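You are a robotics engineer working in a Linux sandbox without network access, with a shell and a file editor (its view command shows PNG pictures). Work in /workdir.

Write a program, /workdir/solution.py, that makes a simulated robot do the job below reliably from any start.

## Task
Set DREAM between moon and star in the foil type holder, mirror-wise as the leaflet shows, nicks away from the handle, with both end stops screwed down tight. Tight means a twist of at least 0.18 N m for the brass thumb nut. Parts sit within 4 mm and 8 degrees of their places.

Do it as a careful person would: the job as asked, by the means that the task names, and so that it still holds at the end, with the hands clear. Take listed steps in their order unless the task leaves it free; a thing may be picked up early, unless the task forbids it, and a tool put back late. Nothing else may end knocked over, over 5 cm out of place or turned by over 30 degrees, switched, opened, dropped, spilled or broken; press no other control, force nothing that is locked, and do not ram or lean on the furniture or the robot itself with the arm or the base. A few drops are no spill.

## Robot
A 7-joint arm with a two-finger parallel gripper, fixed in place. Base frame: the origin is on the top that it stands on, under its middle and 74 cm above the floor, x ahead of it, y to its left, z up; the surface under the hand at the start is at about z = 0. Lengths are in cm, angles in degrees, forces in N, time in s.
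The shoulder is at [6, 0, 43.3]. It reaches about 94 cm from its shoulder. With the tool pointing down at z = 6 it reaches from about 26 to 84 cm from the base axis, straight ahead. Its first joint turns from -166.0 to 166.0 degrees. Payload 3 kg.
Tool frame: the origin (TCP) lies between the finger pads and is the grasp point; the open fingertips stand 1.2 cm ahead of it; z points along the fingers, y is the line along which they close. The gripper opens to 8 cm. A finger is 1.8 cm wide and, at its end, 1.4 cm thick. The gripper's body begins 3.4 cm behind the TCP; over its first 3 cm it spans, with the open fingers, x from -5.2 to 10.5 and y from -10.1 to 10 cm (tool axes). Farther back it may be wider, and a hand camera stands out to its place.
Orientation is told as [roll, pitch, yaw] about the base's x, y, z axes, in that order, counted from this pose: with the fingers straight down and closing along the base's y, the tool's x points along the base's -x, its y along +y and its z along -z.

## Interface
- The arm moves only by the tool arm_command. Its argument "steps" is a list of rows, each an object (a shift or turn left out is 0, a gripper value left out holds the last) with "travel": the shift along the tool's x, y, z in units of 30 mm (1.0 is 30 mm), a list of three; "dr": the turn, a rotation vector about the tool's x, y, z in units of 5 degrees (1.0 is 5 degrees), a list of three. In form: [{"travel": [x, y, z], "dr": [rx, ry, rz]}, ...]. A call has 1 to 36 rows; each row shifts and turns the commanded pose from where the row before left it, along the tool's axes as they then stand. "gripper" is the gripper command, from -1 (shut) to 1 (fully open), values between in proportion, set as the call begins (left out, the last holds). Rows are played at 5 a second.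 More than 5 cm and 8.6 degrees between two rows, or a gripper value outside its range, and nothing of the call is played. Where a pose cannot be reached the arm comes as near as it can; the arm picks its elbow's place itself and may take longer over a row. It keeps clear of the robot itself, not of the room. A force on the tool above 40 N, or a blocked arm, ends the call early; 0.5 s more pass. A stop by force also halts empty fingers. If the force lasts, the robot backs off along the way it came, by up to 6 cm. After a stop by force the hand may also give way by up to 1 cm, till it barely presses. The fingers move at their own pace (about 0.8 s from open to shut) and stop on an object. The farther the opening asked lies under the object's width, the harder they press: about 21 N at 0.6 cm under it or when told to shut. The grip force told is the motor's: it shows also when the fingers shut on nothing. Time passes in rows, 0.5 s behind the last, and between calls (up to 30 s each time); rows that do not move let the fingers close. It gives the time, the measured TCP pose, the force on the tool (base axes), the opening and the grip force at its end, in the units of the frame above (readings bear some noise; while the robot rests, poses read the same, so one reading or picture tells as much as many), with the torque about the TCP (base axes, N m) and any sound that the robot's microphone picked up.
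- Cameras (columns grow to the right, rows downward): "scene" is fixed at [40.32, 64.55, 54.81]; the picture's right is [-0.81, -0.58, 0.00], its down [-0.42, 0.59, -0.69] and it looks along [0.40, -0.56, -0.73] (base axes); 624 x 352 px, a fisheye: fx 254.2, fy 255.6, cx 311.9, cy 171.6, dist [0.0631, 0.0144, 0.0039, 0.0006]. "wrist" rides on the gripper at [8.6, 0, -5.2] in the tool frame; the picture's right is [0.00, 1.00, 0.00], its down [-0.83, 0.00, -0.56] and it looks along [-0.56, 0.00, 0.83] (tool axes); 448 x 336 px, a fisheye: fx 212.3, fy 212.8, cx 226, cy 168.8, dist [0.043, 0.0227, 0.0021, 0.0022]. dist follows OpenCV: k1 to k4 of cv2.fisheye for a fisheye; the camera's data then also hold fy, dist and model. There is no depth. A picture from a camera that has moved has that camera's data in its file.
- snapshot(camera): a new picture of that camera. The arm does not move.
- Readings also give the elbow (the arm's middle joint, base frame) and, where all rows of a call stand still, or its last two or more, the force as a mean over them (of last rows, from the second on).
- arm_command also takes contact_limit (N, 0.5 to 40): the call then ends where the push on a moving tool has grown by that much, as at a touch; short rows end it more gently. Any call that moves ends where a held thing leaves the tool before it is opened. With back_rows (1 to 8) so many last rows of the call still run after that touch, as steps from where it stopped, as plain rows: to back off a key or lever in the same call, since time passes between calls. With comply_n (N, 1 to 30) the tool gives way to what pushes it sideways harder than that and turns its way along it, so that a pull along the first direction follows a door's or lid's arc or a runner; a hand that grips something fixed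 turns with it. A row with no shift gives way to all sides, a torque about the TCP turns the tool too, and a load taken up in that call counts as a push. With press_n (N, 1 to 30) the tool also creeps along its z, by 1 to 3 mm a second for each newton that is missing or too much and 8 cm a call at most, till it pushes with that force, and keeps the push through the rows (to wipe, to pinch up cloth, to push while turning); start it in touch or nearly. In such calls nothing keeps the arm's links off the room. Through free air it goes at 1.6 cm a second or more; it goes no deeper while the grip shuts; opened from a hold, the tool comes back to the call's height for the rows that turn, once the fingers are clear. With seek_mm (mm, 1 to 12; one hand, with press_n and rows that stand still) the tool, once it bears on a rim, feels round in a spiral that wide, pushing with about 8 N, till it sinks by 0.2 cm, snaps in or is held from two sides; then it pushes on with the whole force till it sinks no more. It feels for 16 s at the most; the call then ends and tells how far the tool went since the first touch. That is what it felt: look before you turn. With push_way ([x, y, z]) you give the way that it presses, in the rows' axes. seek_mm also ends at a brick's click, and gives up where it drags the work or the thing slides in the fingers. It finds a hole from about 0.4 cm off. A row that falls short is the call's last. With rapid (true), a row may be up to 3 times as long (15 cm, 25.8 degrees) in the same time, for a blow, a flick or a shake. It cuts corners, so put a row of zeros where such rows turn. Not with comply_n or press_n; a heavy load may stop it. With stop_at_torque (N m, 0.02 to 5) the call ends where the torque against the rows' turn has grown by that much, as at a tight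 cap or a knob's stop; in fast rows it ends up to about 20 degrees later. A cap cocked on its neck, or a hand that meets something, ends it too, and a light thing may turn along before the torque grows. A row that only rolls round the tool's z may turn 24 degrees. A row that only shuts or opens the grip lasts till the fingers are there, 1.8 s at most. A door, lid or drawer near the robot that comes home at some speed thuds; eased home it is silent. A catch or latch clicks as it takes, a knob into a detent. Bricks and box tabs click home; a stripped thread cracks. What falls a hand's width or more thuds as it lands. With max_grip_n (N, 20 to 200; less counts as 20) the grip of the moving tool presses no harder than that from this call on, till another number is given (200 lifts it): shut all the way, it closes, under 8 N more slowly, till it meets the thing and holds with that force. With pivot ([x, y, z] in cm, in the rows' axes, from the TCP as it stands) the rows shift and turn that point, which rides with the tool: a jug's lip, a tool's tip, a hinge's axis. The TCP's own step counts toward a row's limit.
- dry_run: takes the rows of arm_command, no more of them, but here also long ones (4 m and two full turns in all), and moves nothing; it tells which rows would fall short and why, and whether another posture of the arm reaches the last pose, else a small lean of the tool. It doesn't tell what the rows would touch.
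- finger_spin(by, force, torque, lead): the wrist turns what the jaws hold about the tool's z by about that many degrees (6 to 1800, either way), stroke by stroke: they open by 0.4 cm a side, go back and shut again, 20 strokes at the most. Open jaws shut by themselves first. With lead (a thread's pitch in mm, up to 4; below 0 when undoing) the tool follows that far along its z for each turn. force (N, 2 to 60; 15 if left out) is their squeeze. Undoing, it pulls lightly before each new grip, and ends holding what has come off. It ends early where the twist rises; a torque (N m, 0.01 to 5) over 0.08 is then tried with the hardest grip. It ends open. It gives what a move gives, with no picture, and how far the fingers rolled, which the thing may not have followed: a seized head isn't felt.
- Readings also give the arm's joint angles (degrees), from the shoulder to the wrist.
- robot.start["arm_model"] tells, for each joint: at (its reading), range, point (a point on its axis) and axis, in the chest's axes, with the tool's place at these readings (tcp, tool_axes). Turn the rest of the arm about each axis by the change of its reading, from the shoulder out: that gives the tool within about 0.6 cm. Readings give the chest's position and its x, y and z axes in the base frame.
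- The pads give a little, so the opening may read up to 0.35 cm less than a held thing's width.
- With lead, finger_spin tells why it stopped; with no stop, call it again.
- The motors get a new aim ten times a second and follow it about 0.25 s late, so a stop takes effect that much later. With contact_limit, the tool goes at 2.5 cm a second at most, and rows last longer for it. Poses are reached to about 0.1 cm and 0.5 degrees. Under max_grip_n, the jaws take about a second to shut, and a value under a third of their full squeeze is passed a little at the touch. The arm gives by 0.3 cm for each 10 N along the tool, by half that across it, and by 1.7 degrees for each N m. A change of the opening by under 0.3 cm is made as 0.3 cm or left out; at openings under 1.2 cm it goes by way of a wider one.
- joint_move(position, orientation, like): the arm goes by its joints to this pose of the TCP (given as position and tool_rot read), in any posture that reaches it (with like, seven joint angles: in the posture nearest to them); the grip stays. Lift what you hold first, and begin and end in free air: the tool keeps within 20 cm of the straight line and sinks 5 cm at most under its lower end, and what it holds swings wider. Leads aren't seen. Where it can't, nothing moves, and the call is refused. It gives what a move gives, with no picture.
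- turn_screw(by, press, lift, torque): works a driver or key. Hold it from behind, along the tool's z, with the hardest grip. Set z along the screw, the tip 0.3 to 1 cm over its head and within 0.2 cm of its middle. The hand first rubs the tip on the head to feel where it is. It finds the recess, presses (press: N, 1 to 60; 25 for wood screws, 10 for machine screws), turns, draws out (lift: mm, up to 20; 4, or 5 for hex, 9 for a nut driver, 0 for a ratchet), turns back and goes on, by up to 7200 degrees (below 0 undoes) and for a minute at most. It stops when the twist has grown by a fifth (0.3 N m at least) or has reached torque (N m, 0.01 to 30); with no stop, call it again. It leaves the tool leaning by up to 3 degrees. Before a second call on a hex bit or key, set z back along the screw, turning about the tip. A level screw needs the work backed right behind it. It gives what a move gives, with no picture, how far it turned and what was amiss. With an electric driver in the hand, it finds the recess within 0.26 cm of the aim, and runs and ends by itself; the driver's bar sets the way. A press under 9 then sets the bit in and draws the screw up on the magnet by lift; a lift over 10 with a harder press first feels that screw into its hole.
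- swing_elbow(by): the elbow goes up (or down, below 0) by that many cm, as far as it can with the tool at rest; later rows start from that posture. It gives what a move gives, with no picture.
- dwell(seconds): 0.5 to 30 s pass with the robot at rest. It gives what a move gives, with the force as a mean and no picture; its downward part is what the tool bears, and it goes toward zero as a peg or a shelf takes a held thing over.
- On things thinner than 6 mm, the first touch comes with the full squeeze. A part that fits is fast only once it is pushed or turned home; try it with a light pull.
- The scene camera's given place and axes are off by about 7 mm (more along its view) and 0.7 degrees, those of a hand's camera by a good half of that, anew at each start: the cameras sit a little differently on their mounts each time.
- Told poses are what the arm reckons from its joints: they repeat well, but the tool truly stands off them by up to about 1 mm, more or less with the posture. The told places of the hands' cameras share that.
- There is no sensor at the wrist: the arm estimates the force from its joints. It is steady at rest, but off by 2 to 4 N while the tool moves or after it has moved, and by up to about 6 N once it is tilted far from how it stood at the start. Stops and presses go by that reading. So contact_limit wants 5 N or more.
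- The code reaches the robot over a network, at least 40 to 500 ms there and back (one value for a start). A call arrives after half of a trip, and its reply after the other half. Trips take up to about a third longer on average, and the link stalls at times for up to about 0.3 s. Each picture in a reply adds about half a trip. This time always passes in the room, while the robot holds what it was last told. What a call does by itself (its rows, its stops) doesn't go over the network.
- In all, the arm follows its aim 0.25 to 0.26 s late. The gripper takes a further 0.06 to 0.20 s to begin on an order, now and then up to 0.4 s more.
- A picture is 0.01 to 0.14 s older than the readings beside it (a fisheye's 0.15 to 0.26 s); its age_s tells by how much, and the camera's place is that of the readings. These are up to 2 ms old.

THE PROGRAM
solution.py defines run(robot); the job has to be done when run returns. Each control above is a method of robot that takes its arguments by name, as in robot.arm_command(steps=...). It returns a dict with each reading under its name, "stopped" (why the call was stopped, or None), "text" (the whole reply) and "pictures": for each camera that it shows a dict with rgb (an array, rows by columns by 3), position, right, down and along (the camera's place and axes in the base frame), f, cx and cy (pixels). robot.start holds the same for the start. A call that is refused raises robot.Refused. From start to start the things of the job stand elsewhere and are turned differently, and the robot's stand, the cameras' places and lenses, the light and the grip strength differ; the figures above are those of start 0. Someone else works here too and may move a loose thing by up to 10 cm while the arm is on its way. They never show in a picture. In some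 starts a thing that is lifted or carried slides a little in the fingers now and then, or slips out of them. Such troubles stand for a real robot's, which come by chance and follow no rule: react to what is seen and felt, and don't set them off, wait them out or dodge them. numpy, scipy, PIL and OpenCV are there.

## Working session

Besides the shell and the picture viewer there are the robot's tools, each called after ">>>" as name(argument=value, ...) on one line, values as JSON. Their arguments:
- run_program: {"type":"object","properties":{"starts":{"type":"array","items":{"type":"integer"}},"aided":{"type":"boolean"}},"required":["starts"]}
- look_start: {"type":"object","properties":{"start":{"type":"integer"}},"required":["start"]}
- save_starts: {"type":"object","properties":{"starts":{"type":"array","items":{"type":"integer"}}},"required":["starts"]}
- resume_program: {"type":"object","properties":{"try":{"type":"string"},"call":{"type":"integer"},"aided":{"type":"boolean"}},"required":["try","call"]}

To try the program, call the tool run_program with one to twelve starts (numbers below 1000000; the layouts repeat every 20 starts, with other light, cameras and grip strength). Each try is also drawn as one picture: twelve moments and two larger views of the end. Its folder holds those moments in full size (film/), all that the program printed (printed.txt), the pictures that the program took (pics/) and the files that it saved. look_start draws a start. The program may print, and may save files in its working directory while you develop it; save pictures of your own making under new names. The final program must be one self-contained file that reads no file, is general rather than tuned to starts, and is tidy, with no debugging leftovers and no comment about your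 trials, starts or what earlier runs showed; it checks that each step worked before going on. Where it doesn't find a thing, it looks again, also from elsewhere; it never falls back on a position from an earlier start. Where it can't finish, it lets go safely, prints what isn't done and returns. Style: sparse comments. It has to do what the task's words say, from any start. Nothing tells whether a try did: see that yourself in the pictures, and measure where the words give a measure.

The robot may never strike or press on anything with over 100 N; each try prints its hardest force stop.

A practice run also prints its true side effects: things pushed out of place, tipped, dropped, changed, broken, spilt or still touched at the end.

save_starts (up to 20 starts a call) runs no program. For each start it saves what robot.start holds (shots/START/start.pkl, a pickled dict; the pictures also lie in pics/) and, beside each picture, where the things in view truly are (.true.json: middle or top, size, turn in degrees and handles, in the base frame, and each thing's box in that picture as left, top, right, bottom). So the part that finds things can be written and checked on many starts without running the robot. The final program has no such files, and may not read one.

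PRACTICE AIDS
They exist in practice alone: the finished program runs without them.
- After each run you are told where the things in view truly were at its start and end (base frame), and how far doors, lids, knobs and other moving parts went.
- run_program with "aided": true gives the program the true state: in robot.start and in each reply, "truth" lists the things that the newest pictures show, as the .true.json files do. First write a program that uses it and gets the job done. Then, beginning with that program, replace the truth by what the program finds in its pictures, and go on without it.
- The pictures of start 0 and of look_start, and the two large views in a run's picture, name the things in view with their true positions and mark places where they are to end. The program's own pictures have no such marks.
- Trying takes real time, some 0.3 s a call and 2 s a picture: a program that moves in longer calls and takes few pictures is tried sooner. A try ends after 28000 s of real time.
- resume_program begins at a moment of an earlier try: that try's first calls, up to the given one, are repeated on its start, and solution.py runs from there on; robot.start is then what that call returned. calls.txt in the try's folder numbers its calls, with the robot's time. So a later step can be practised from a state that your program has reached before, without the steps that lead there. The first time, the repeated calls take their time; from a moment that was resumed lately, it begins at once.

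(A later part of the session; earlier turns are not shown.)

View /workdir/runs/009_start2/film.png

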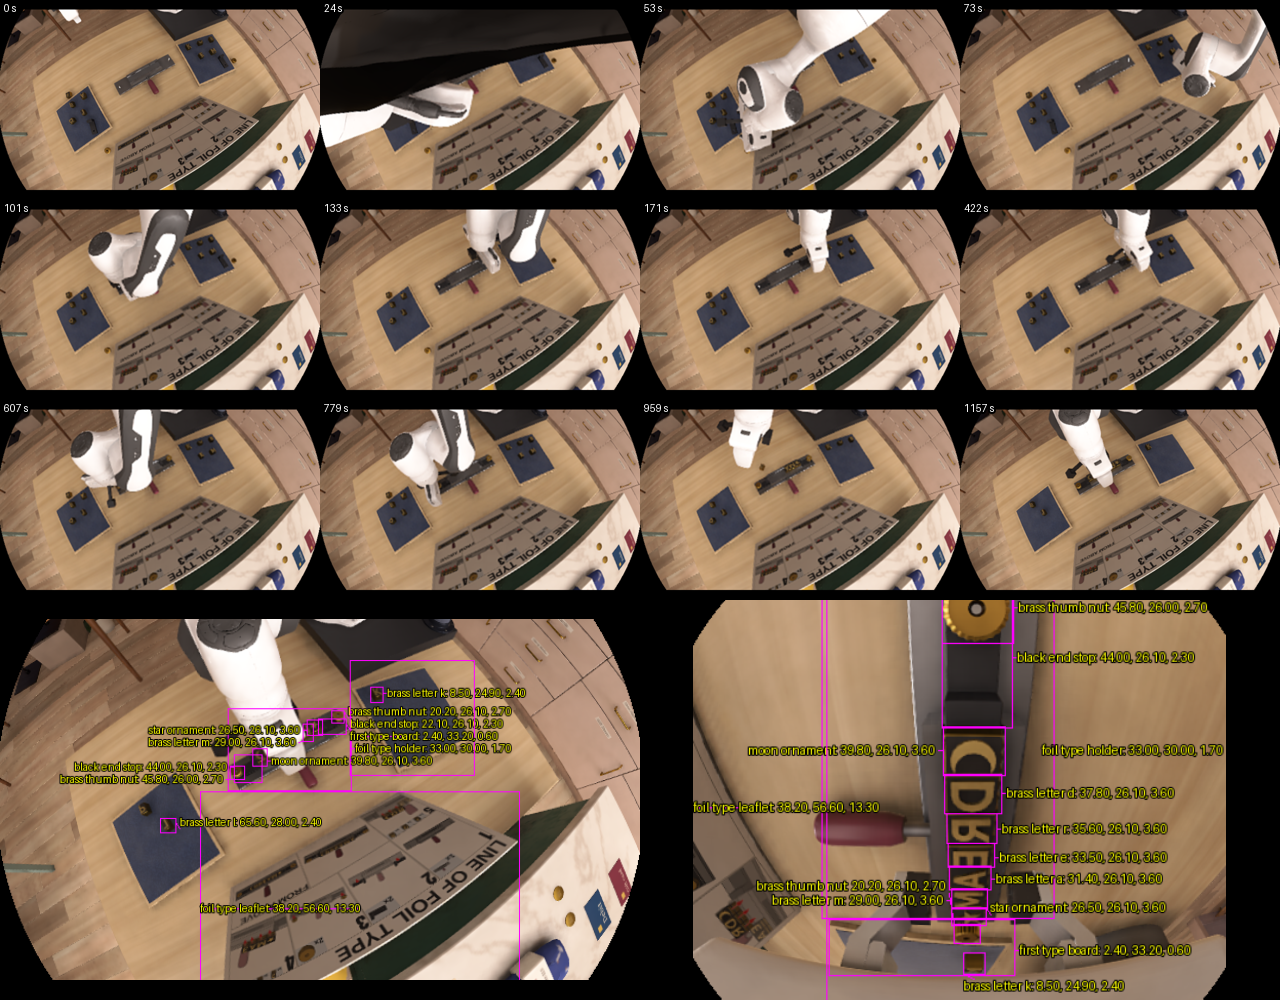

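```bash
cd /workdir/runs/009_start2; grep -v '  mv \|  id \|  thing' log.txt | sed 's/ up \[[^]]*\]//g' | cut -c1-150 | tail -n +76 | grep -v 'confirm\|take\|set down'; grep '^\(67\|68\|99\|100\|105\|106\|123\|124\|158\|159\|160\|161\)|' log.txt | grep mv | cut -c1-220
```

```text
169|28 {'stops so far': 1, 'fingers rolled': 28.0, 'strokes': 2} the twist at the wrist rose to the torque asked for <[46.29,26.03,4.64] yaw -157.2> 7
171|28 {'stops so far': 1, 'fingers rolled': 23.0, 'strokes': 2} the twist at the wrist rose to the torque asked for <[46.46,25.79,4.62] yaw 171.5> 76
173|28 {'stops so far': 1, 'fingers rolled': 2.0, 'strokes': 2} the twist at the wrist rose to the torque asked for <[46.55,25.76,4.61] yaw 167.3> 779
177|29   holder 0.80 [0.06,-0.09,-0.03,0.04,-0.01,-0.52]
177|29 SEATED nut [0.58,-0.28,1.38,-0.9,0.09,167.03] 782.20
190|29   hold 0.49 0.81 [0.1,-0.01,0.01,0.04,0.23,-0.1] [0.25,-0.02,-0.04,-0.08,4.55,-0.08]
206|30   hold 0.46 0.80 [-0.06,-0.0,0.02,-0.09,0.05,0.06] [0.24,-0.0,-0.07,-0.2,-1.04,0.24]
206|30   holder 0.66 [-0.3,0.06,0.06,0.02,-0.0,0.2]
209|30   blocked [0.26,-0.13,1.44,0.26,0.12,0.13]
213|30   hold 0.73 0.83 [-0.11,-0.0,0.01,0.07,-0.17,-0.03] [-0.17,-0.01,0.08,0.42,-0.43,-0.09]
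232|31   hold 0.77 0.79 [0.06,-0.0,0.0,0.08,-0.36,-0.09] [0.11,-0.01,-0.03,0.09,-0.95,-0.08]
232|31   holder 0.69 [-0.08,-0.02,0.0,0.02,-0.01,-0.1]
235|31   blocked [0.32,0.07,0.14,-0.29,-0.34,-0.14]
241|31   holder 0.65 [0.09,0.01,0.02,0.03,-0.06,-0.02]
241|31 SEATED star [0.23,0.04,0.18,-0.09,-0.54,-0.15] 857.10
254|31   hold 0.65 0.89 [-0.17,0.01,0.02,0.02,0.15,0.08] [-0.23,0.02,0.12,0.16,0.16,0.33]
254|31   holder 0.83 [0.31,0.01,-0.06,-0.02,-0.01,-0.29]
265|32   holder 0.79 [0.02,0.0,0.05,-0.02,-0.02,-0.02]
265|32 SEATED M [0.04,0.02,0.15,0.08,-0.38,0.53] 888.10
277|32   hold 0.64 0.88 [-0.11,0.02,0.02,0.12,-0.18,-0.05] [-0.19,0.03,0.12,0.37,-0.19,0.21]
277|32   holder 0.82 [-0.04,0.01,-0.07,0.0,-0.03,0.07]
286|32   holder 0.77 [-0.01,0.02,0.02,-0.04,-0.03,-0.02]
286|32 SEATED A [-0.04,0.02,0.17,0.36,-0.18,0.05] 913.70
300|33   hold 0.44 0.76 [-0.13,-0.01,0.02,-0.09,0.38,0.11] [-0.17,-0.01,0.14,-0.12,0.28,0.14]
315|34 TROUBLE the arm stopped on its way (stopped in row 8: the held thing left the tool; the commanded pose is now the measured one)
349|42   hold 0.62 0.81 [-0.07,0.02,0.01,0.05,-0.14,0.03] [-0.15,0.03,0.11,0.35,0.12,-0.05]
349|42   holder 0.79 [0.0,-0.01,0.01,-0.01,0.01,-0.09]
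360|42   holder 0.74 [-0.05,0.02,0.05,-0.04,-0.0,0.01]
360|42 SEATED E [-0.06,-0.02,0.1,-0.07,-0.06,0.06] 1020.20
371|43   hold 0.78 0.89 [-0.12,0.0,0.02,0.05,-0.31,-0.04] [-0.19,0.01,0.11,0.19,-0.68,0.04]
371|43   holder 0.78 [-0.13,0.04,0.05,-0.04,0.01,0.08]
377|43   holder 0.75 [0.01,-0.01,0.05,-0.05,0.01,0.07]
377|43 SEATED moon [-0.13,-0.02,0.03,0.06,-0.26,0.09] 1042.40
391|43   hold 0.63 0.73 [-0.02,-0.0,0.01,-0.01,-0.07,-0.01] [0.01,-0.01,0.05,0.08,-3.4,-0.05]
391|43   holder 0.67 [0.01,-0.08,-0.09,0.01,0.07,0.32]
396|43   blocked [-0.0,-0.02,0.12,0.18,0.14,0.02]
402|43   holder 0.69 [-0.05,0.02,-0.03,0.03,0.01,-0.18]
402|43 SEATED D [0.12,0.05,0.15,0.08,0.24,-0.51] 1074.50
412|44 TROUBLE the R did not come up
436|47   hold 0.52 0.69 [-0.03,-0.0,0.01,0.06,-0.05,0.05] [-0.17,0.01,0.22,0.76,4.69,-0.46]
453|48   hold 0.76 0.86 [0.05,-0.0,0.01,0.07,0.02,-0.19] [0.1,-0.01,0.04,0.06,1.26,0.02]
453|48   holder 0.71 [0.01,-0.04,-0.07,0.03,0.05,0.15]
464|48   holder 0.69 [-0.04,-0.01,-0.04,0.05,0.06,0.01]
464|48 SEATED R [0.09,0.06,0.11,-0.19,-0.28,0.08] 1156.90
67|24   mv 2 [42.3,26.02,4.72] [0.01,-0.0,-0.02] [-0.1, 0.1, -0.2] F [0.7,-0.5,0.2] w 2.54
68|24   mv 14 [42.3,26.02,2.37] [0.02,0.02,0.1] [0.0, -0.2, -0.2] F [-0.27,-0.88,2.88] w 2.54 {'contact_limit': 7}
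99|25   mv 2 [24.06,26.16,4.57] [-0.02,-0.09,0.06] [-0.1, -0.3, -0.3] F [-0.2,-0.4,-1.0] w 2.54
100|25   mv 14 [24.06,26.16,2.22] [0.02,-0.08,0.2] [0.0, -0.3, -0.2] F [-0.6,-1.7,0.9] w 2.54 {'contact_limit': 7} stopped in row 13: the force on the tool changed by as much as was asked; the commanded pose now lies on 
106|25   mv 25 [-9.24,42.03,6.35] [2.54,0.01,-0.04] [0.1, 0.5, 159.0] F [0.7,-0.8,1.6] w 3.44 stopped in row 24: the arm was blocked (arm near the robot's body); the commanded pose is now the measured one ASTRAY {'stops 
123|27   mv 2 [20.16,26.1,4.98] [0.01,0.01,0.01] [0.2, 0.5, 165.0] F [2.1,0.2,1.7] w 2.46 {'stops so far': 1}
124|27   mv 10 [20.16,26.1,4.28] [0.07,-0.05,0.62] [0.3, 0.5, 165.1] F [0.6,-0.7,0.3] w 2.46 {'contact_limit': 6} stopped in row 5: the force on the tool changed by as much as was asked; the commanded pose now lies on th
158|28   mv 2 [46.02,26.0,5.03] [-0.07,0.03,0.01] [-0.2, 0.2, 45.2] F [-3.2,-2.0,2.6] w 2.48 {'stops so far': 1}
159|28   mv 2 [46.05,25.99,5.02] [-0.09,0.04,0.03] [-0.2, 0.2, 45.2] F [-3.1,-2.1,2.6] w 2.48 {'stops so far': 1}
160|28   mv 2 [46.07,25.98,5.01] [-0.11,0.05,0.04] [-0.2, 0.2, 45.3] F [-3.1,-2.1,2.7] w 2.48 {'stops so far': 1}
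161|28   mv 10 [46.07,25.98,4.31] [-0.03,0.1,0.68] [-0.3, 0.0, 45.3] F [0.2,-1.4,0.7] w 2.46 {'contact_limit': 6} stopped in row 3: the force on the tool changed by as much as was asked; the commanded pose now lies on th
```

```bash
cd /workdir && wc -l src/*.py && cat src/a_geom.py src/c_kit.py
```

```text
  160 src/a_geom.py
  277 src/b_view.py
  112 src/c_kit.py
  153 src/d_arm.py
   35 src/dev.py
  372 src/e_scene.py
   90 src/f_plan.py
  399 src/g_job.py
   51 src/x_collect.py
 1649 total
"""Sets DREAM between moon and star in the foil type holder. Lengths in cm, angles in degrees."""
import copy
import itertools

import cv2
import numpy as np
from scipy import ndimage
from scipy.spatial.transform import Rotation

X, Y, Z = np.eye(3)
inv = np.linalg.inv
norm = np.linalg.norm


class Trouble(Exception):
    """A step did not work; the caller may try it another way."""


# ---------------------------------------------------------------- geometry

def turn(v):
    return Rotation.from_rotvec(np.asarray(v, float), degrees=True).as_matrix()


def turn_of(R):
    return Rotation.from_matrix(R).as_rotvec(degrees=True)


def pose(p=(0, 0, 0), R=None):
    T = np.eye(4)
    T[:3, 3] = p
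    if R is not None:
        T[:3, :3] = R
    return T


def flat(x, y, z, yaw=0.0):
    return pose((x, y, z), turn(Z * yaw))


def shifted(T, by):
    return pose(T[:3, 3] + by, T[:3, :3])


def apply(T, P):
    return np.asarray(P, float) @ T[:3, :3].T + T[:3, 3]


def heading(v):
    return float(np.degrees(np.arctan2(v[1], v[0])))


def wrap(a, low=-180.0):
    return (a - low) % 360 + low


def unit(v):
    return v / (norm(v, axis=-1, keepdims=True) + 1e-12)


def angle(u, v):
    return float(np.degrees(np.arccos(np.clip(unit(u) @ unit(v), -1, 1))))


def apart(A, B):
    return norm(A[:3, 3] - B[:3, 3]), norm(turn_of(A[:3, :3].T @ B[:3, :3]))


class Solid:
    """A box, or a cylinder about its own z."""

    def __init__(self, T, half, round_=False):
        self.T, self.half, self.round = T, np.asarray(half, float), round_

    def moved(self, T):
        return Solid(T @ self.T, self.half, self.round)

    def local(self, P):
        return (P - self.T[:3, 3]) @ self.T[:3, :3]

    def distance(self, P):
        q = self.local(P)
        d = np.abs(q) - self.half
        if self.round:
            d = np.stack([np.hypot(q[..., 0], q[..., 1]) - self.half[0], d[..., 2]], -1)
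        return norm(np.maximum(d, 0), axis=-1) + np.minimum(d.max(-1), 0)

    def hides(self, eye, P, grow=0.0):
        o = self.local(eye)
        d = self.local(P) - o + 1e-9
        half = self.half + grow
        a, b = (-half - o) / d, (half - o) / d
        near, far = np.minimum(a, b).max(-1), np.maximum(a, b).min(-1)
        if self.round:
            dd = (d[..., :2] ** 2).sum(-1)
            mid = -(d[..., :2] @ o[:2]) / dd
            span = np.sqrt(np.maximum(mid ** 2 - (o[:2] @ o[:2] - half[0] ** 2) / dd, 0))
            near, far = np.maximum(near, mid - span), np.minimum(far, mid + span)
        return (near < far) & (near < 1) & (far > 0)

    def surface(self, step):
        ticks = [np.linspace(-h, h, int(np.ceil(2 * h / step)) + 1) for h in self.half]
        P = np.stack(np.meshgrid(*ticks), -1).reshape(-1, 3)
        P = P[(np.abs(P) > self.half - 1e-6).any(1)]
        if self.round:
            P[:, :2] = unit(P[:, :2]) * np.abs(P[:, :2]).max(1, keepdims=True)
        return apply(self.T, P)


def box(xs, ys, zs):
    spans = np.array([xs, ys, zs], float)
    return Solid(pose(spans.mean(1)), np.abs(spans[:, 1] - spans[:, 0]) / 2)


def drum(x, y, radius, zs):
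    return Solid(pose((x, y, np.mean(zs))), (radius, radius, (zs[1] - zs[0]) / 2), True)


def clearance(P, solids, cap=3.0):
    """Least distance from the points to the solids, up to cap."""
    low, high = P.min(0), P.max(0)
    for s in solids:
        reach = np.abs(s.T[:3, :3]) @ s.half + max(cap, 0)
        a, b = s.T[:3, 3] - reach, s.T[:3, 3] + reach
        if (a < high).all() and (b > low).all():
            Q = P[P[:, 2] < b[2]]
            Q = Q[((Q > a) & (Q < b)).all(1)]
            if len(Q):
                cap = min(cap, s.distance(Q).min())
    return cap


# ---------------------------------------------------------------- the robot's own shape

TOOL_DOWN = np.diag([-1.0, 1.0, -1.0])
SHOULDER = np.array([6.0, 0.0, 43.3])
POLE = np.array([-17.5, 16.5, 0.0])
POLE_BEARING = heading(POLE - SHOULDER)
STAND = [box((-20.2, 14.4), (-22, 22), (6.2, 10)), box((-14, 10), (-16, 16), (0, 6.2)),
         drum(*POLE[:2], 3.0, (10, 120)), drum(*POLE[:2], 4.7, (10, 11.2)), drum(4, 0, 11, (10, 50))]
TABLE = box((-200, 200), (-200, 200), (-5, 0))
MOUNT = pose((8.6, 0, -5.2), turn(Y * -34.25) @ turn(Z * 90))
HAND = [box((-2.1, 2.1), (-10.1, 10.1), (-10.5, -3.4)), box((-5.3, -3), (-1.6, 1.6), (-8, -3.9)),
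        Solid(MOUNT @ pose((0, 0, -1.2)), (1.25, 1.25, 1.25)), box((2, 8), (-0.6, 0.6), (-9.5, -6.5))]
WRIST = [drum(0, 0, 4.8, (-29, -10)), box((-3, 3), (-9, 0), (-13.5, -10))]
HAND_POINTS = np.vstack([s.surface(1.0) for s in HAND] + [s.surface(2.0) for s in WRIST])


def fingers(opening):
    parts = [((-0.9, 0.9), (0, 1.4), (-0.95, 1.2)), ((-1, 1), (0.8, 2.1), (-1.6, -0.6)),
             ((-1.1, 1.1), (1.1, 2.65), (-3.4, -1.4))]
    return [box(xs, side * (opening / 2 + np.array(ys)), zs) for side in (-1, 1) for xs, ys, zs in parts]


FINGER_POINTS = np.vstack([s.surface(0.45) for s in fingers(0)[3:]])


def finger_points(opening):
    P = FINGER_POINTS + Y * opening / 2
    return np.vstack([P, P * (1, -1, 1)])
# ---------------------------------------------------------------- the kit

def arc(x, y, rx, ry, start, end):
    return [(x + rx * np.cos(a), y + ry * np.sin(a)) for a in np.radians(np.linspace(start, end, 17))]


def both_sides(half):
    return half + [(-x, y) for x, y in half[::-1] if x]


def hole(x, radius):
    return arc(x, 0, radius, radius, 360, 0)[:-1]


# Width of each piece of type, and the outlines of its face with the nick toward -y.
FACES = {
    "star": (2.4, [[(-r * np.sin(a), r * np.cos(a) - 0.105)
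                    for a, r in zip(np.radians(np.arange(0, 360, 36)), [1.105, 0.44] * 5)]]),
    "moon": (1.9, [arc(-0.22, 0, 1, 1, -124, 124) + arc(-0.64, 0, 0.83, 0.83, 95, -95)]),
    "M": (2.6, [both_sides([(0.2, -0.78), (0.68, 0.32), (0.68, -1), (1.13, -1), (1.13, 1), (0.55, 1), (0, -0.2)])]),
    "A": (2.3, [both_sides([(0.35, -0.6), (0.49, -1), (0.97, -1), (0.21, 1)]), [(0, 0.33), (0.21, -0.24), (-0.21, -0.24)]]),
    "E": (1.8, [[(-0.7, -1), (0.7, -1), (0.7, 1), (-0.7, 1), (-0.7, 0.62), (0.24, 0.62), (0.24, 0.19), (-0.54, 0.19),
                 (-0.54, -0.19), (0.24, -0.19), (0.24, -0.62), (-0.7, -0.62)]]),
    "R": (2.0, [[(-0.83, -1), (-0.33, -1), (0.2, -0.24), (0.38, -0.24), (0.38, -1), (0.83, -1), (0.83, 1)]
                + arc(-0.08, 0.38, 0.62, 0.62, 90, 248), [(0.38, 0.63), (0.38, 0.13)] + arc(-0.03, 0.38, 0.23, 0.25, 270, 90)]),
    "D": (2.15, [[(0.87, -1), (0.87, 1)] + arc(0.13, 0, 1, 1, 90, 270),
                 [(0.41, 0.62), (0.41, -0.62)] + arc(0.13, 0, 0.56, 0.62, 270, 90)]),
    "K": (2.05, [[(-0.86, -1), (-0.36, -1), (0.39, -0.12), (0.39, -1), (0.86, -1), (0.86, 1), (0.39, 1), (0.39, 0.12),
                  (-0.3, 1), (-0.8, 1), (-0.08, 0)]]),
    "L": (1.6, [[(-0.66, -1), (0.66, -1), (0.66, 1), (0.2, 1), (0.2, -0.62), (-0.66, -0.62)]]),
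    "P": (1.85, [[(0.32, -0.36), (0.32, -1), (0.76, -1), (0.76, 1)] + arc(-0.08, 0.32, 0.68, 0.68, 90, 270),
                 [(0.32, 0.62), (0.32, 0.02)] + arc(-0.04, 0.32, 0.28, 0.3, 270, 90)]),
}
LINE = ["star", "M", "A", "E", "R", "D", "moon"]
BOARD_TOP, PLATE_TOP, FLOOR, WALL_TOP, STUD_TOP, STUD_X = 1.2, 0.8, 2.2, 2.9, 3.0, 12.81
FOOT, HOLE_X, FACE_Z, NICK_Z = 0.6, 1.8, 1.3, 0.25

# Parts have their origin in the middle of their body; the holder has its own under the channel, its handle toward +y.
SHAPES = {name: Shape([box((-w / 2, w / 2), (-1.25, 1.25), (-1, 1))], [(o, FACE_Z, 1) for o in outlines])
          for name, (w, outlines) in FACES.items()}
SHAPES["stop"] = Shape([box((-3.18, 3.18), (-1.25, 1.25), (-1.3, FOOT - 1.3)), box((-3.18, -2), (-1.25, 1.25), (FOOT - 1.3, 1.26))],
                       [(hole(HOLE_X, 0.3), FOOT - 1.3, 1), (hole(HOLE_X, 0.3), -1.3, -1)])
SHAPES["nut"] = Shape([drum(0, 0, 1.28, (-0.17, 0.86)), drum(0, 0, 0.75, (-1, -0.17))],
                      [(hole(0, 0.26), 1, 1), (hole(0, 0.26), -1, -1)])
SHAPES["holder"] = Shape(
    [box((-14.43, 14.43), (-3.18, 3.18), (0, PLATE_TOP)), box((-7.75, 7.75), (-2.48, 2.48), (PLATE_TOP, FLOOR)),
     *[box((-7.75, 7.75), (1.5 * side, 2.48 * side), (FLOOR, WALL_TOP)) for side in (-1, 1)],
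     *[drum(STUD_X * side, 0, 0.25, (PLATE_TOP, STUD_TOP)) for side in (-1, 1)]], step=0.3,
    plain=[Solid(pose((0, 7.9, 2.1), turn(X * 90)), (1.3, 1.3, 3.1), True), box((-0.45, 0.45), (2.5, 5), (1.6, 2.6))])
SHAPES["board"] = Shape([], [(both_sides([(10.62, 11.12), (10.62, -11.12)]), BOARD_TOP, 1)], step=0.8,
                        plain=[box((-11.5, 11.5), (-12, 12), (0, BOARD_TOP))])
SHAPES["leaflet"] = Shape([], [(both_sides([(21, 5.7), (21, -9.5)]), [26.4, 0, 0, 26.4], 1)], step=2.0, channel=WARMER,
                          plain=[Solid(pose((0, -1.6, 13.0), turn(X * -30)), (21, 0.3, 15.25)), box((-20, 20), (4, 9.7), (0, 22))])
SHAPES["brass"] = Shape([box((-1.15, 1.15), (-1.15, 1.15), (-1.15, 1.15))])
SHAPES["black"] = Shape([drum(0, 0, 3, (-1.3, 1.3))])
CUBE_TURNS = Rotation.create_group("O").as_matrix()
RESTS = {"brass": [(0, 0, 0)], "nut": [(0, 0, 0), (180, 0, 0), (90, 0, 0)],
         "stop": [(0, 0, 0), (90, 0, 0), (-90, 0, 0), (0, -90, 0), (0, 159.3, 0)]}


def resting(kind, x, y, R, ground):
    return pose((x, y, ground - (SHAPES[kind].hull @ R[2]).min()), R)


def face_picture(kind, points):
    """1 where points in the plane of a face lie on its glyph, 0 where they do not."""
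    image = np.zeros((160, 160), np.uint8)
    cv2.fillPoly(image, [np.int32(np.array(o) * 640 + 1280) for o in FACES[kind][1]], 255, shift=4)
    return sample(cv2.GaussianBlur(image / np.float32(255), (0, 0), 2.8), points[..., :2] * 40 + 80)


def lattice(half_x, half_y, step):
    ticks = [np.arange(-int(h / step), int(h / step) + 1) * step for h in (half_x, half_y)]
    return np.dstack(np.meshgrid(*ticks, [0.0]))


def face_patterns():
    """Each glyph at each heading, as weights over a square patch."""
    labels, masks, patterns = [], [], []
    for (kind, (width, _)), yaw in itertools.product(FACES.items(), range(0, 360, 8)):
        P = lattice(1.55, 1.55, 0.1).reshape(-1, 3) @ turn(Z * yaw)
        mask = (np.abs(P[:, :2]) < (width / 2 - 0.08, 1.13)).all(1)
        pattern = face_picture(kind, P)
        labels.append((kind, yaw))
        masks.append(mask)
        patterns.append(unit((pattern - pattern[mask].mean()) * mask))
    return labels, np.float32(masks), np.float32(patterns)


FACE_LABELS, FACE_MASKS, FACE_PATTERNS = face_patterns()


class Thing:
    def __init__(self, kind, T, views=()):
        self.kind, self.T, self.views = kind, T, list(views)
        self.slack = FLAT
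        self.seat = None
        self.looks = 0

    @property
    def shape(self):
        return SHAPES[self.kind]

    @property
    def place(self):
        return self.T[:3, 3]

    @property
    def solids(self):
        return [s.moved(self.T) for s in self.shape.solids]
```

```bash
cd /workdir && cat src/d_arm.py src/f_plan.py
```

```text
# ---------------------------------------------------------------- moving the arm

def polar(T):
    """Bearing, radius and height about the shoulder, wrist roll, and the lean about two level axes."""
    d = T[:3, 3] - SHOULDER
    bearing = wrap(heading(d), POLE_BEARING - 360)
    R = turn(Z * -bearing) @ T[:3, :3]
    lean = unit(np.cross(-Z, R[:, 2])) * angle(-Z, R[:, 2])
    roll = wrap(-heading((turn(-lean) @ R @ TOOL_DOWN)[:, 0]), -225)
    return np.array([bearing, np.hypot(*d[:2]), T[2, 3], roll, lean[0], lean[1]])


def from_polar(s):
    swing = turn(Z * s[0])
    place = SHOULDER * (1, 1, 0) + swing[:, 0] * s[1] + Z * s[2]
    return pose(place, swing @ turn((s[4], s[5], 0)) @ turn(Z * -s[3]) @ TOOL_DOWN)


def strain(T):
    """0 where the arm reaches a pose with ease, 1 and more at the end of its reach."""
    axis = T[:3, 2]
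    flange = T[:3, 3] - 20.7 * axis - SHOULDER
    wrist = flange - 8.8 * unit(flange - axis * (flange @ axis))
    span = norm(wrist)
    if not 20 < span < 71.8:
        return 2.0
    slope = np.degrees(np.arcsin(-wrist[2] / span) + np.arccos((span ** 2 + 476) / (78.56 * span))) + 12.1
    bend = 90 - slope - np.degrees(np.arctan2(axis @ unit(wrist * (1, 1, 0)), -axis[2]))
    roll = abs(polar(T)[3] + 45)
    return max(0, (span - 66) / 5.2, (26 - span) / 5, (-bend - 15) / 18, (roll - 125) / 33)


def glide(states):
    """Poses along straight lines between polar states."""
    path = []
    for a, b in zip(states, states[1:]):
        d = b - a
        length = norm([np.radians(d[0]) * max(a[1], b[1]), d[1], d[2]])
        n = int(np.ceil(max(length / 3.0, (abs(d[0] - d[3]) + norm(d[4:])) / 7.5, 1e-3)))
        path += [from_polar(a + d * (i + 1) / n) for i in range(n)]
    return path


def row(A, B):
    step = inv(A) @ B
    return {"travel": (step[:3, 3] / 3).tolist(), "dr": (turn_of(step[:3, :3]) / 5).tolist()}


class Arm:
    def __init__(self, robot):
        self.robot = robot
        self.aim = None
        self.note(robot.start, True)

    def note(self, reply, new_aim=False):
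        self.reply = reply
        R = Rotation.from_euler("xyz", reply["tool_rot"], degrees=True).as_matrix() @ TOOL_DOWN
        self.T = pose(reply["position"], R)
        self.opening = reply["gripper_width"]
        self.force = np.array(reply.get("mean force", reply["contact_force"]))
        self.stopped = reply["stopped"]
        self.astray = not new_aim and bool((np.array(apart(self.aim, self.T)) > (0.6, 2.5)).any())
        if new_aim or self.stopped or self.astray:
            self.aim = self.T
        return reply

    def follow(self, path, step=4.5, rest=0, **options):
        """Goes through the poses; False where it was stopped or fell short."""
        rows, at = [], self.aim
        for goal in path:
            far, wide = apart(at, goal)
            n = max(1, int(np.ceil(max(far / step, wide / 8.0))))
            start, spin = at, turn_of(at[:3, :3].T @ goal[:3, :3])
            for k in np.arange(1, n + 1) / n:
                T = pose(start[:3, 3] * (1 - k) + goal[:3, 3] * k, start[:3, :3] @ turn(spin * k))
                rows.append((row(at, T), T))
                at = T
        rows += [({}, at)] * rest
        for i in range(0, len(rows), 36):
            chunk = rows[i:i + 36]
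            reply = self.robot.arm_command(steps=[r for r, _ in chunk], **options)
            self.aim = chunk[-1][1]
            self.note(reply)
            LOG('  mv', len(chunk), chunk[-1][1][:3, 3], self.T[:3, 3] - chunk[-1][1][:3, 3], reply['tool_rot'], 'F', self.force, 'w', self.opening, options, self.stopped, 'ASTRAY' * self.astray, EXTRA(reply))  #D
            if self.stopped or self.astray:
                return False
        return True

    def move(self, T, **options):
        return self.follow([T], **options)

    def settle(self, T, within=0.035):
        """Corrects the aim until the measured pose is the one asked."""
        for _ in range(3):
            far, wide = apart(self.T, T)
            if far < within and wide < 0.5:
                break
            fix = turn(turn_of(T[:3, :3] @ self.T[:3, :3].T) * (0.7 if wide > 0.4 else 0))
            self.move(pose(self.aim[:3, 3] + (T[:3, 3] - self.T[:3, 3]) * 0.8, fix @ self.aim[:3, :3]), rest=1)

    def grip(self, opening):
        self.follow([], rest=1, gripper=float(np.clip(opening / 4 - 1, -1, 1)))

    def can_follow(self, path):
        path = path[::-1][::len(path) // 36 + 1][::-1]
        try:
            reply = self.robot.dry_run(steps=[row(A, B) for A, B in zip([self.aim] + path, path)])
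        except self.robot.Refused:
            return False
        short = reply.get("would fall short")
        if short: LOG('  dry', len(path), path[-1][:3, 3], str(short)[:12], str(short)[str(short).find('('):][:150])  #D
        return not short

    def routes(self, start, goal, solids, load=None):
        """Ways round the robot that keep the hand and its load off the solids, shortest first."""
        body = np.vstack([HAND_POINTS, finger_points(self.opening)[::3]] + ([] if load is None else [load]))
        ends = [(T, clearance(apply(T, body), solids) - 0.15) for T in (start, goal)]
        a, b = polar(start), polar(goal)
        weight = np.array([0.7, 1, 1.5, 0.12, 0.2, 0.2])
        rng = np.random.default_rng(0)
        ways = [[a, b]]
        for _ in range(160):
            height = max(a[2], b[2]) + rng.choice([0, 0, 2, 5, 10, 22])
            vias = []
            for share in np.sort(rng.choice([0, 0, 0.15, 0.5, 0.85, 1, 1], rng.integers(1, 4))):
                via = a + (b - a) * share
                via[1] += (rng.uniform(33, 46) - via[1]) * rng.choice([0, 0.5, 1])
                via[2] = min(height, 42)
                via[3] = a[3] + (b[3] - a[3]) * rng.choice([share, share, 0, 1])
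                via[4:] *= rng.choice([0, 1, 1])
                vias.append(via)
            ways.append([a, *vias, b])
        ways.sort(key=lambda w: norm(np.diff(w, axis=0) * weight, axis=1).sum() + len(w))

        def free(T):
            need = min([1.5] + [room + 0.15 * norm(T[:3, 3] - E[:3, 3]) for E, room in ends])
            return strain(T) < 1.15 and clearance(apply(T, body), solids, 1.6) >= need

        for way in ways:
            path = glide(way)
            if all(free(path[i]) for i in rng.permutation(len(path))):
                yield path

    def travel(self, goal, solids, load=None, onward=(), tries=3):
        """Goes to goal by a free way from which the onward poses can be reached; False if there is none."""
        for path in itertools.islice(self.routes(self.aim, goal, solids, load), 0, tries * 4, 4):
            if self.can_follow(path + list(onward)):
                if not self.follow(path, rest=2):
                    raise Trouble(f"the arm stopped on its way ({self.stopped or 'out of reach'})")
                return True
        return False
# ---------------------------------------------------------------- choosing grasps and viewpoints

HOVER = 4.5
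SIDES = np.vstack([np.eye(3), -np.eye(3)])


def effort(A, B):
    return norm((polar(A) - polar(B)) * (0.7, 1, 1, 0.15, 0.2, 0.2)) / 60


def hand_room(T, opening, solids):
    """Room round the hand; the fingers need less of it than the body."""
    tips = clearance(apply(T, finger_points(opening)), solids, 1.0)
    return tips if tips < 0 else min(tips, clearance(apply(T, HAND_POINTS), solids, 1.3) - 0.3)


class Grasp:
    """A pose of the tool in a part's frame."""

    def __init__(self, shape, hold, closing, down, lean, depth):
        approach = turn(closing * lean) @ down
        T = pose(hold - approach * depth, np.column_stack([np.cross(closing, approach), closing, approach]))
        x, y, z = apply(inv(T), shape.hull).T
        between = y[(np.abs(x) < 0.95) & (z < 1.2)]
        self.T = shifted(T, closing * (between.min() + between.max()) / 2)
        self.width, self.closing, self.down, self.lean = np.ptp(between), closing, down, lean
        self.cost = abs(lean) / 25 + depth


def grasps(part):
    up = part.T[2, :3]
    down = SIDES[np.argmin(SIDES @ up)]
    closings = [side for side in SIDES if abs(side @ down) < 0.5]
    if part.kind == "nut" and down[2]:
        closings = [turn(Z * a)[0] for a in range(0, 360, 15)]
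    elif part.kind == "nut":
        down = -unit(up * (1, 1, 0))
        closings = [np.cross(down, Z), np.cross(Z, down), Z, -Z]
    for closing in closings:
        hold, depths = np.zeros(3), (0.75, 1.2, 1.45)
        if part.kind == "nut":
            hold, depths = Z * 0.4, (0.45, 0.8, 1.2) if down[2] or closing[2] else (0.45, 0.8)
        elif part.kind == "stop":
            hold, depths = np.abs(closing) @ [(0, 0, -0.7), (-1.9, 0, -0.25), (-0.4, 0, -1)], (0.45, 0.8, 1.2)
        for lean, depth in itertools.product((0, 10, 20, 27, 34, 41, 48, 55), depths):
            for sign in {lean, -lean}:
                yield Grasp(part.shape, hold, closing, down, sign, depth)


def way_in(part, T, grasp, solids, margin):
    """Opening and direction with which the hand gets to and from the part at T; None if there is no room."""
    tool = T @ grasp.T
    own = [s.moved(T) for s in part.shape.solids]
    if strain(tool) > 1 or clearance(apply(tool, HAND_POINTS), own, 0.4) < 0.3:
        return None
    body = apply(T, part.shape.skin)
    for play in (1.4, 0.8):
        opening = min(grasp.width + play, 8)
        if hand_room(tool, opening, solids) > margin:
            for way in (unit(Z - tool[:3, 2]), -tool[:3, 2], Z)[:3 if angle(tool[:3, 2], -Z) > 3 else 1]:
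                if strain(shifted(tool, way * HOVER)) < 1.05 and all(
                        hand_room(shifted(tool, way * d), opening, solids) > margin
                        and clearance(body + way * d, solids, 0.2) > -0.1 for d in (0.7, 1.5, 3, HOVER)):
                    return opening, way
    return None


def rests(kind, grasp):
    """Turns in which a grasped part can be set down, the most upright first."""
    downs = [turn(grasp.closing * a) @ grasp.down for a in (0, 90, -90)]
    downs = [d for d in downs if angle(d, grasp.T[:3, 2]) < 60 and not (kind == "stop" and max(d[0], d[2]) > 0.5)]
    for down in sorted(downs, key=lambda d: round(d[2], 2)):
        yield np.array([np.cross(down, grasp.closing), grasp.closing, -down])


def viewpoints(target, distance, tool, earlier, slope):
    """Tool poses for a look at target, the handiest first; a look from a new side counts for more."""
    options = []
    aims = [(0, -0.05, 1), (0, -0.5, 1), (0.55, -0.2, 1), (-0.55, -0.2, 1)]
    for yaw, lean, aim, far in itertools.product(range(0, 360, 20), (0, 18, 34, 50, -15), aims, (1, 1.4)):
        R = turn(Z * yaw) @ TOOL_DOWN @ turn(Y * lean)
        T = pose(target - R @ apply(MOUNT, unit(np.array(aim)) * distance * far), R)
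        if strain(T) < 0.9:
            sight = (T @ MOUNT)[:3, 3] - target
            stale = sum(max(0, 1 - angle(sight, v.eye - target) / 70) for v in earlier)
            cost = effort(tool, T) + strain(T) + abs(angle(sight, Z) - slope) / 25 + 3 * stale + norm(aim[:2]) + 3 * far
            options.append((cost, T))
    return [T for _, T in sorted(options, key=lambda o: o[0])]
```

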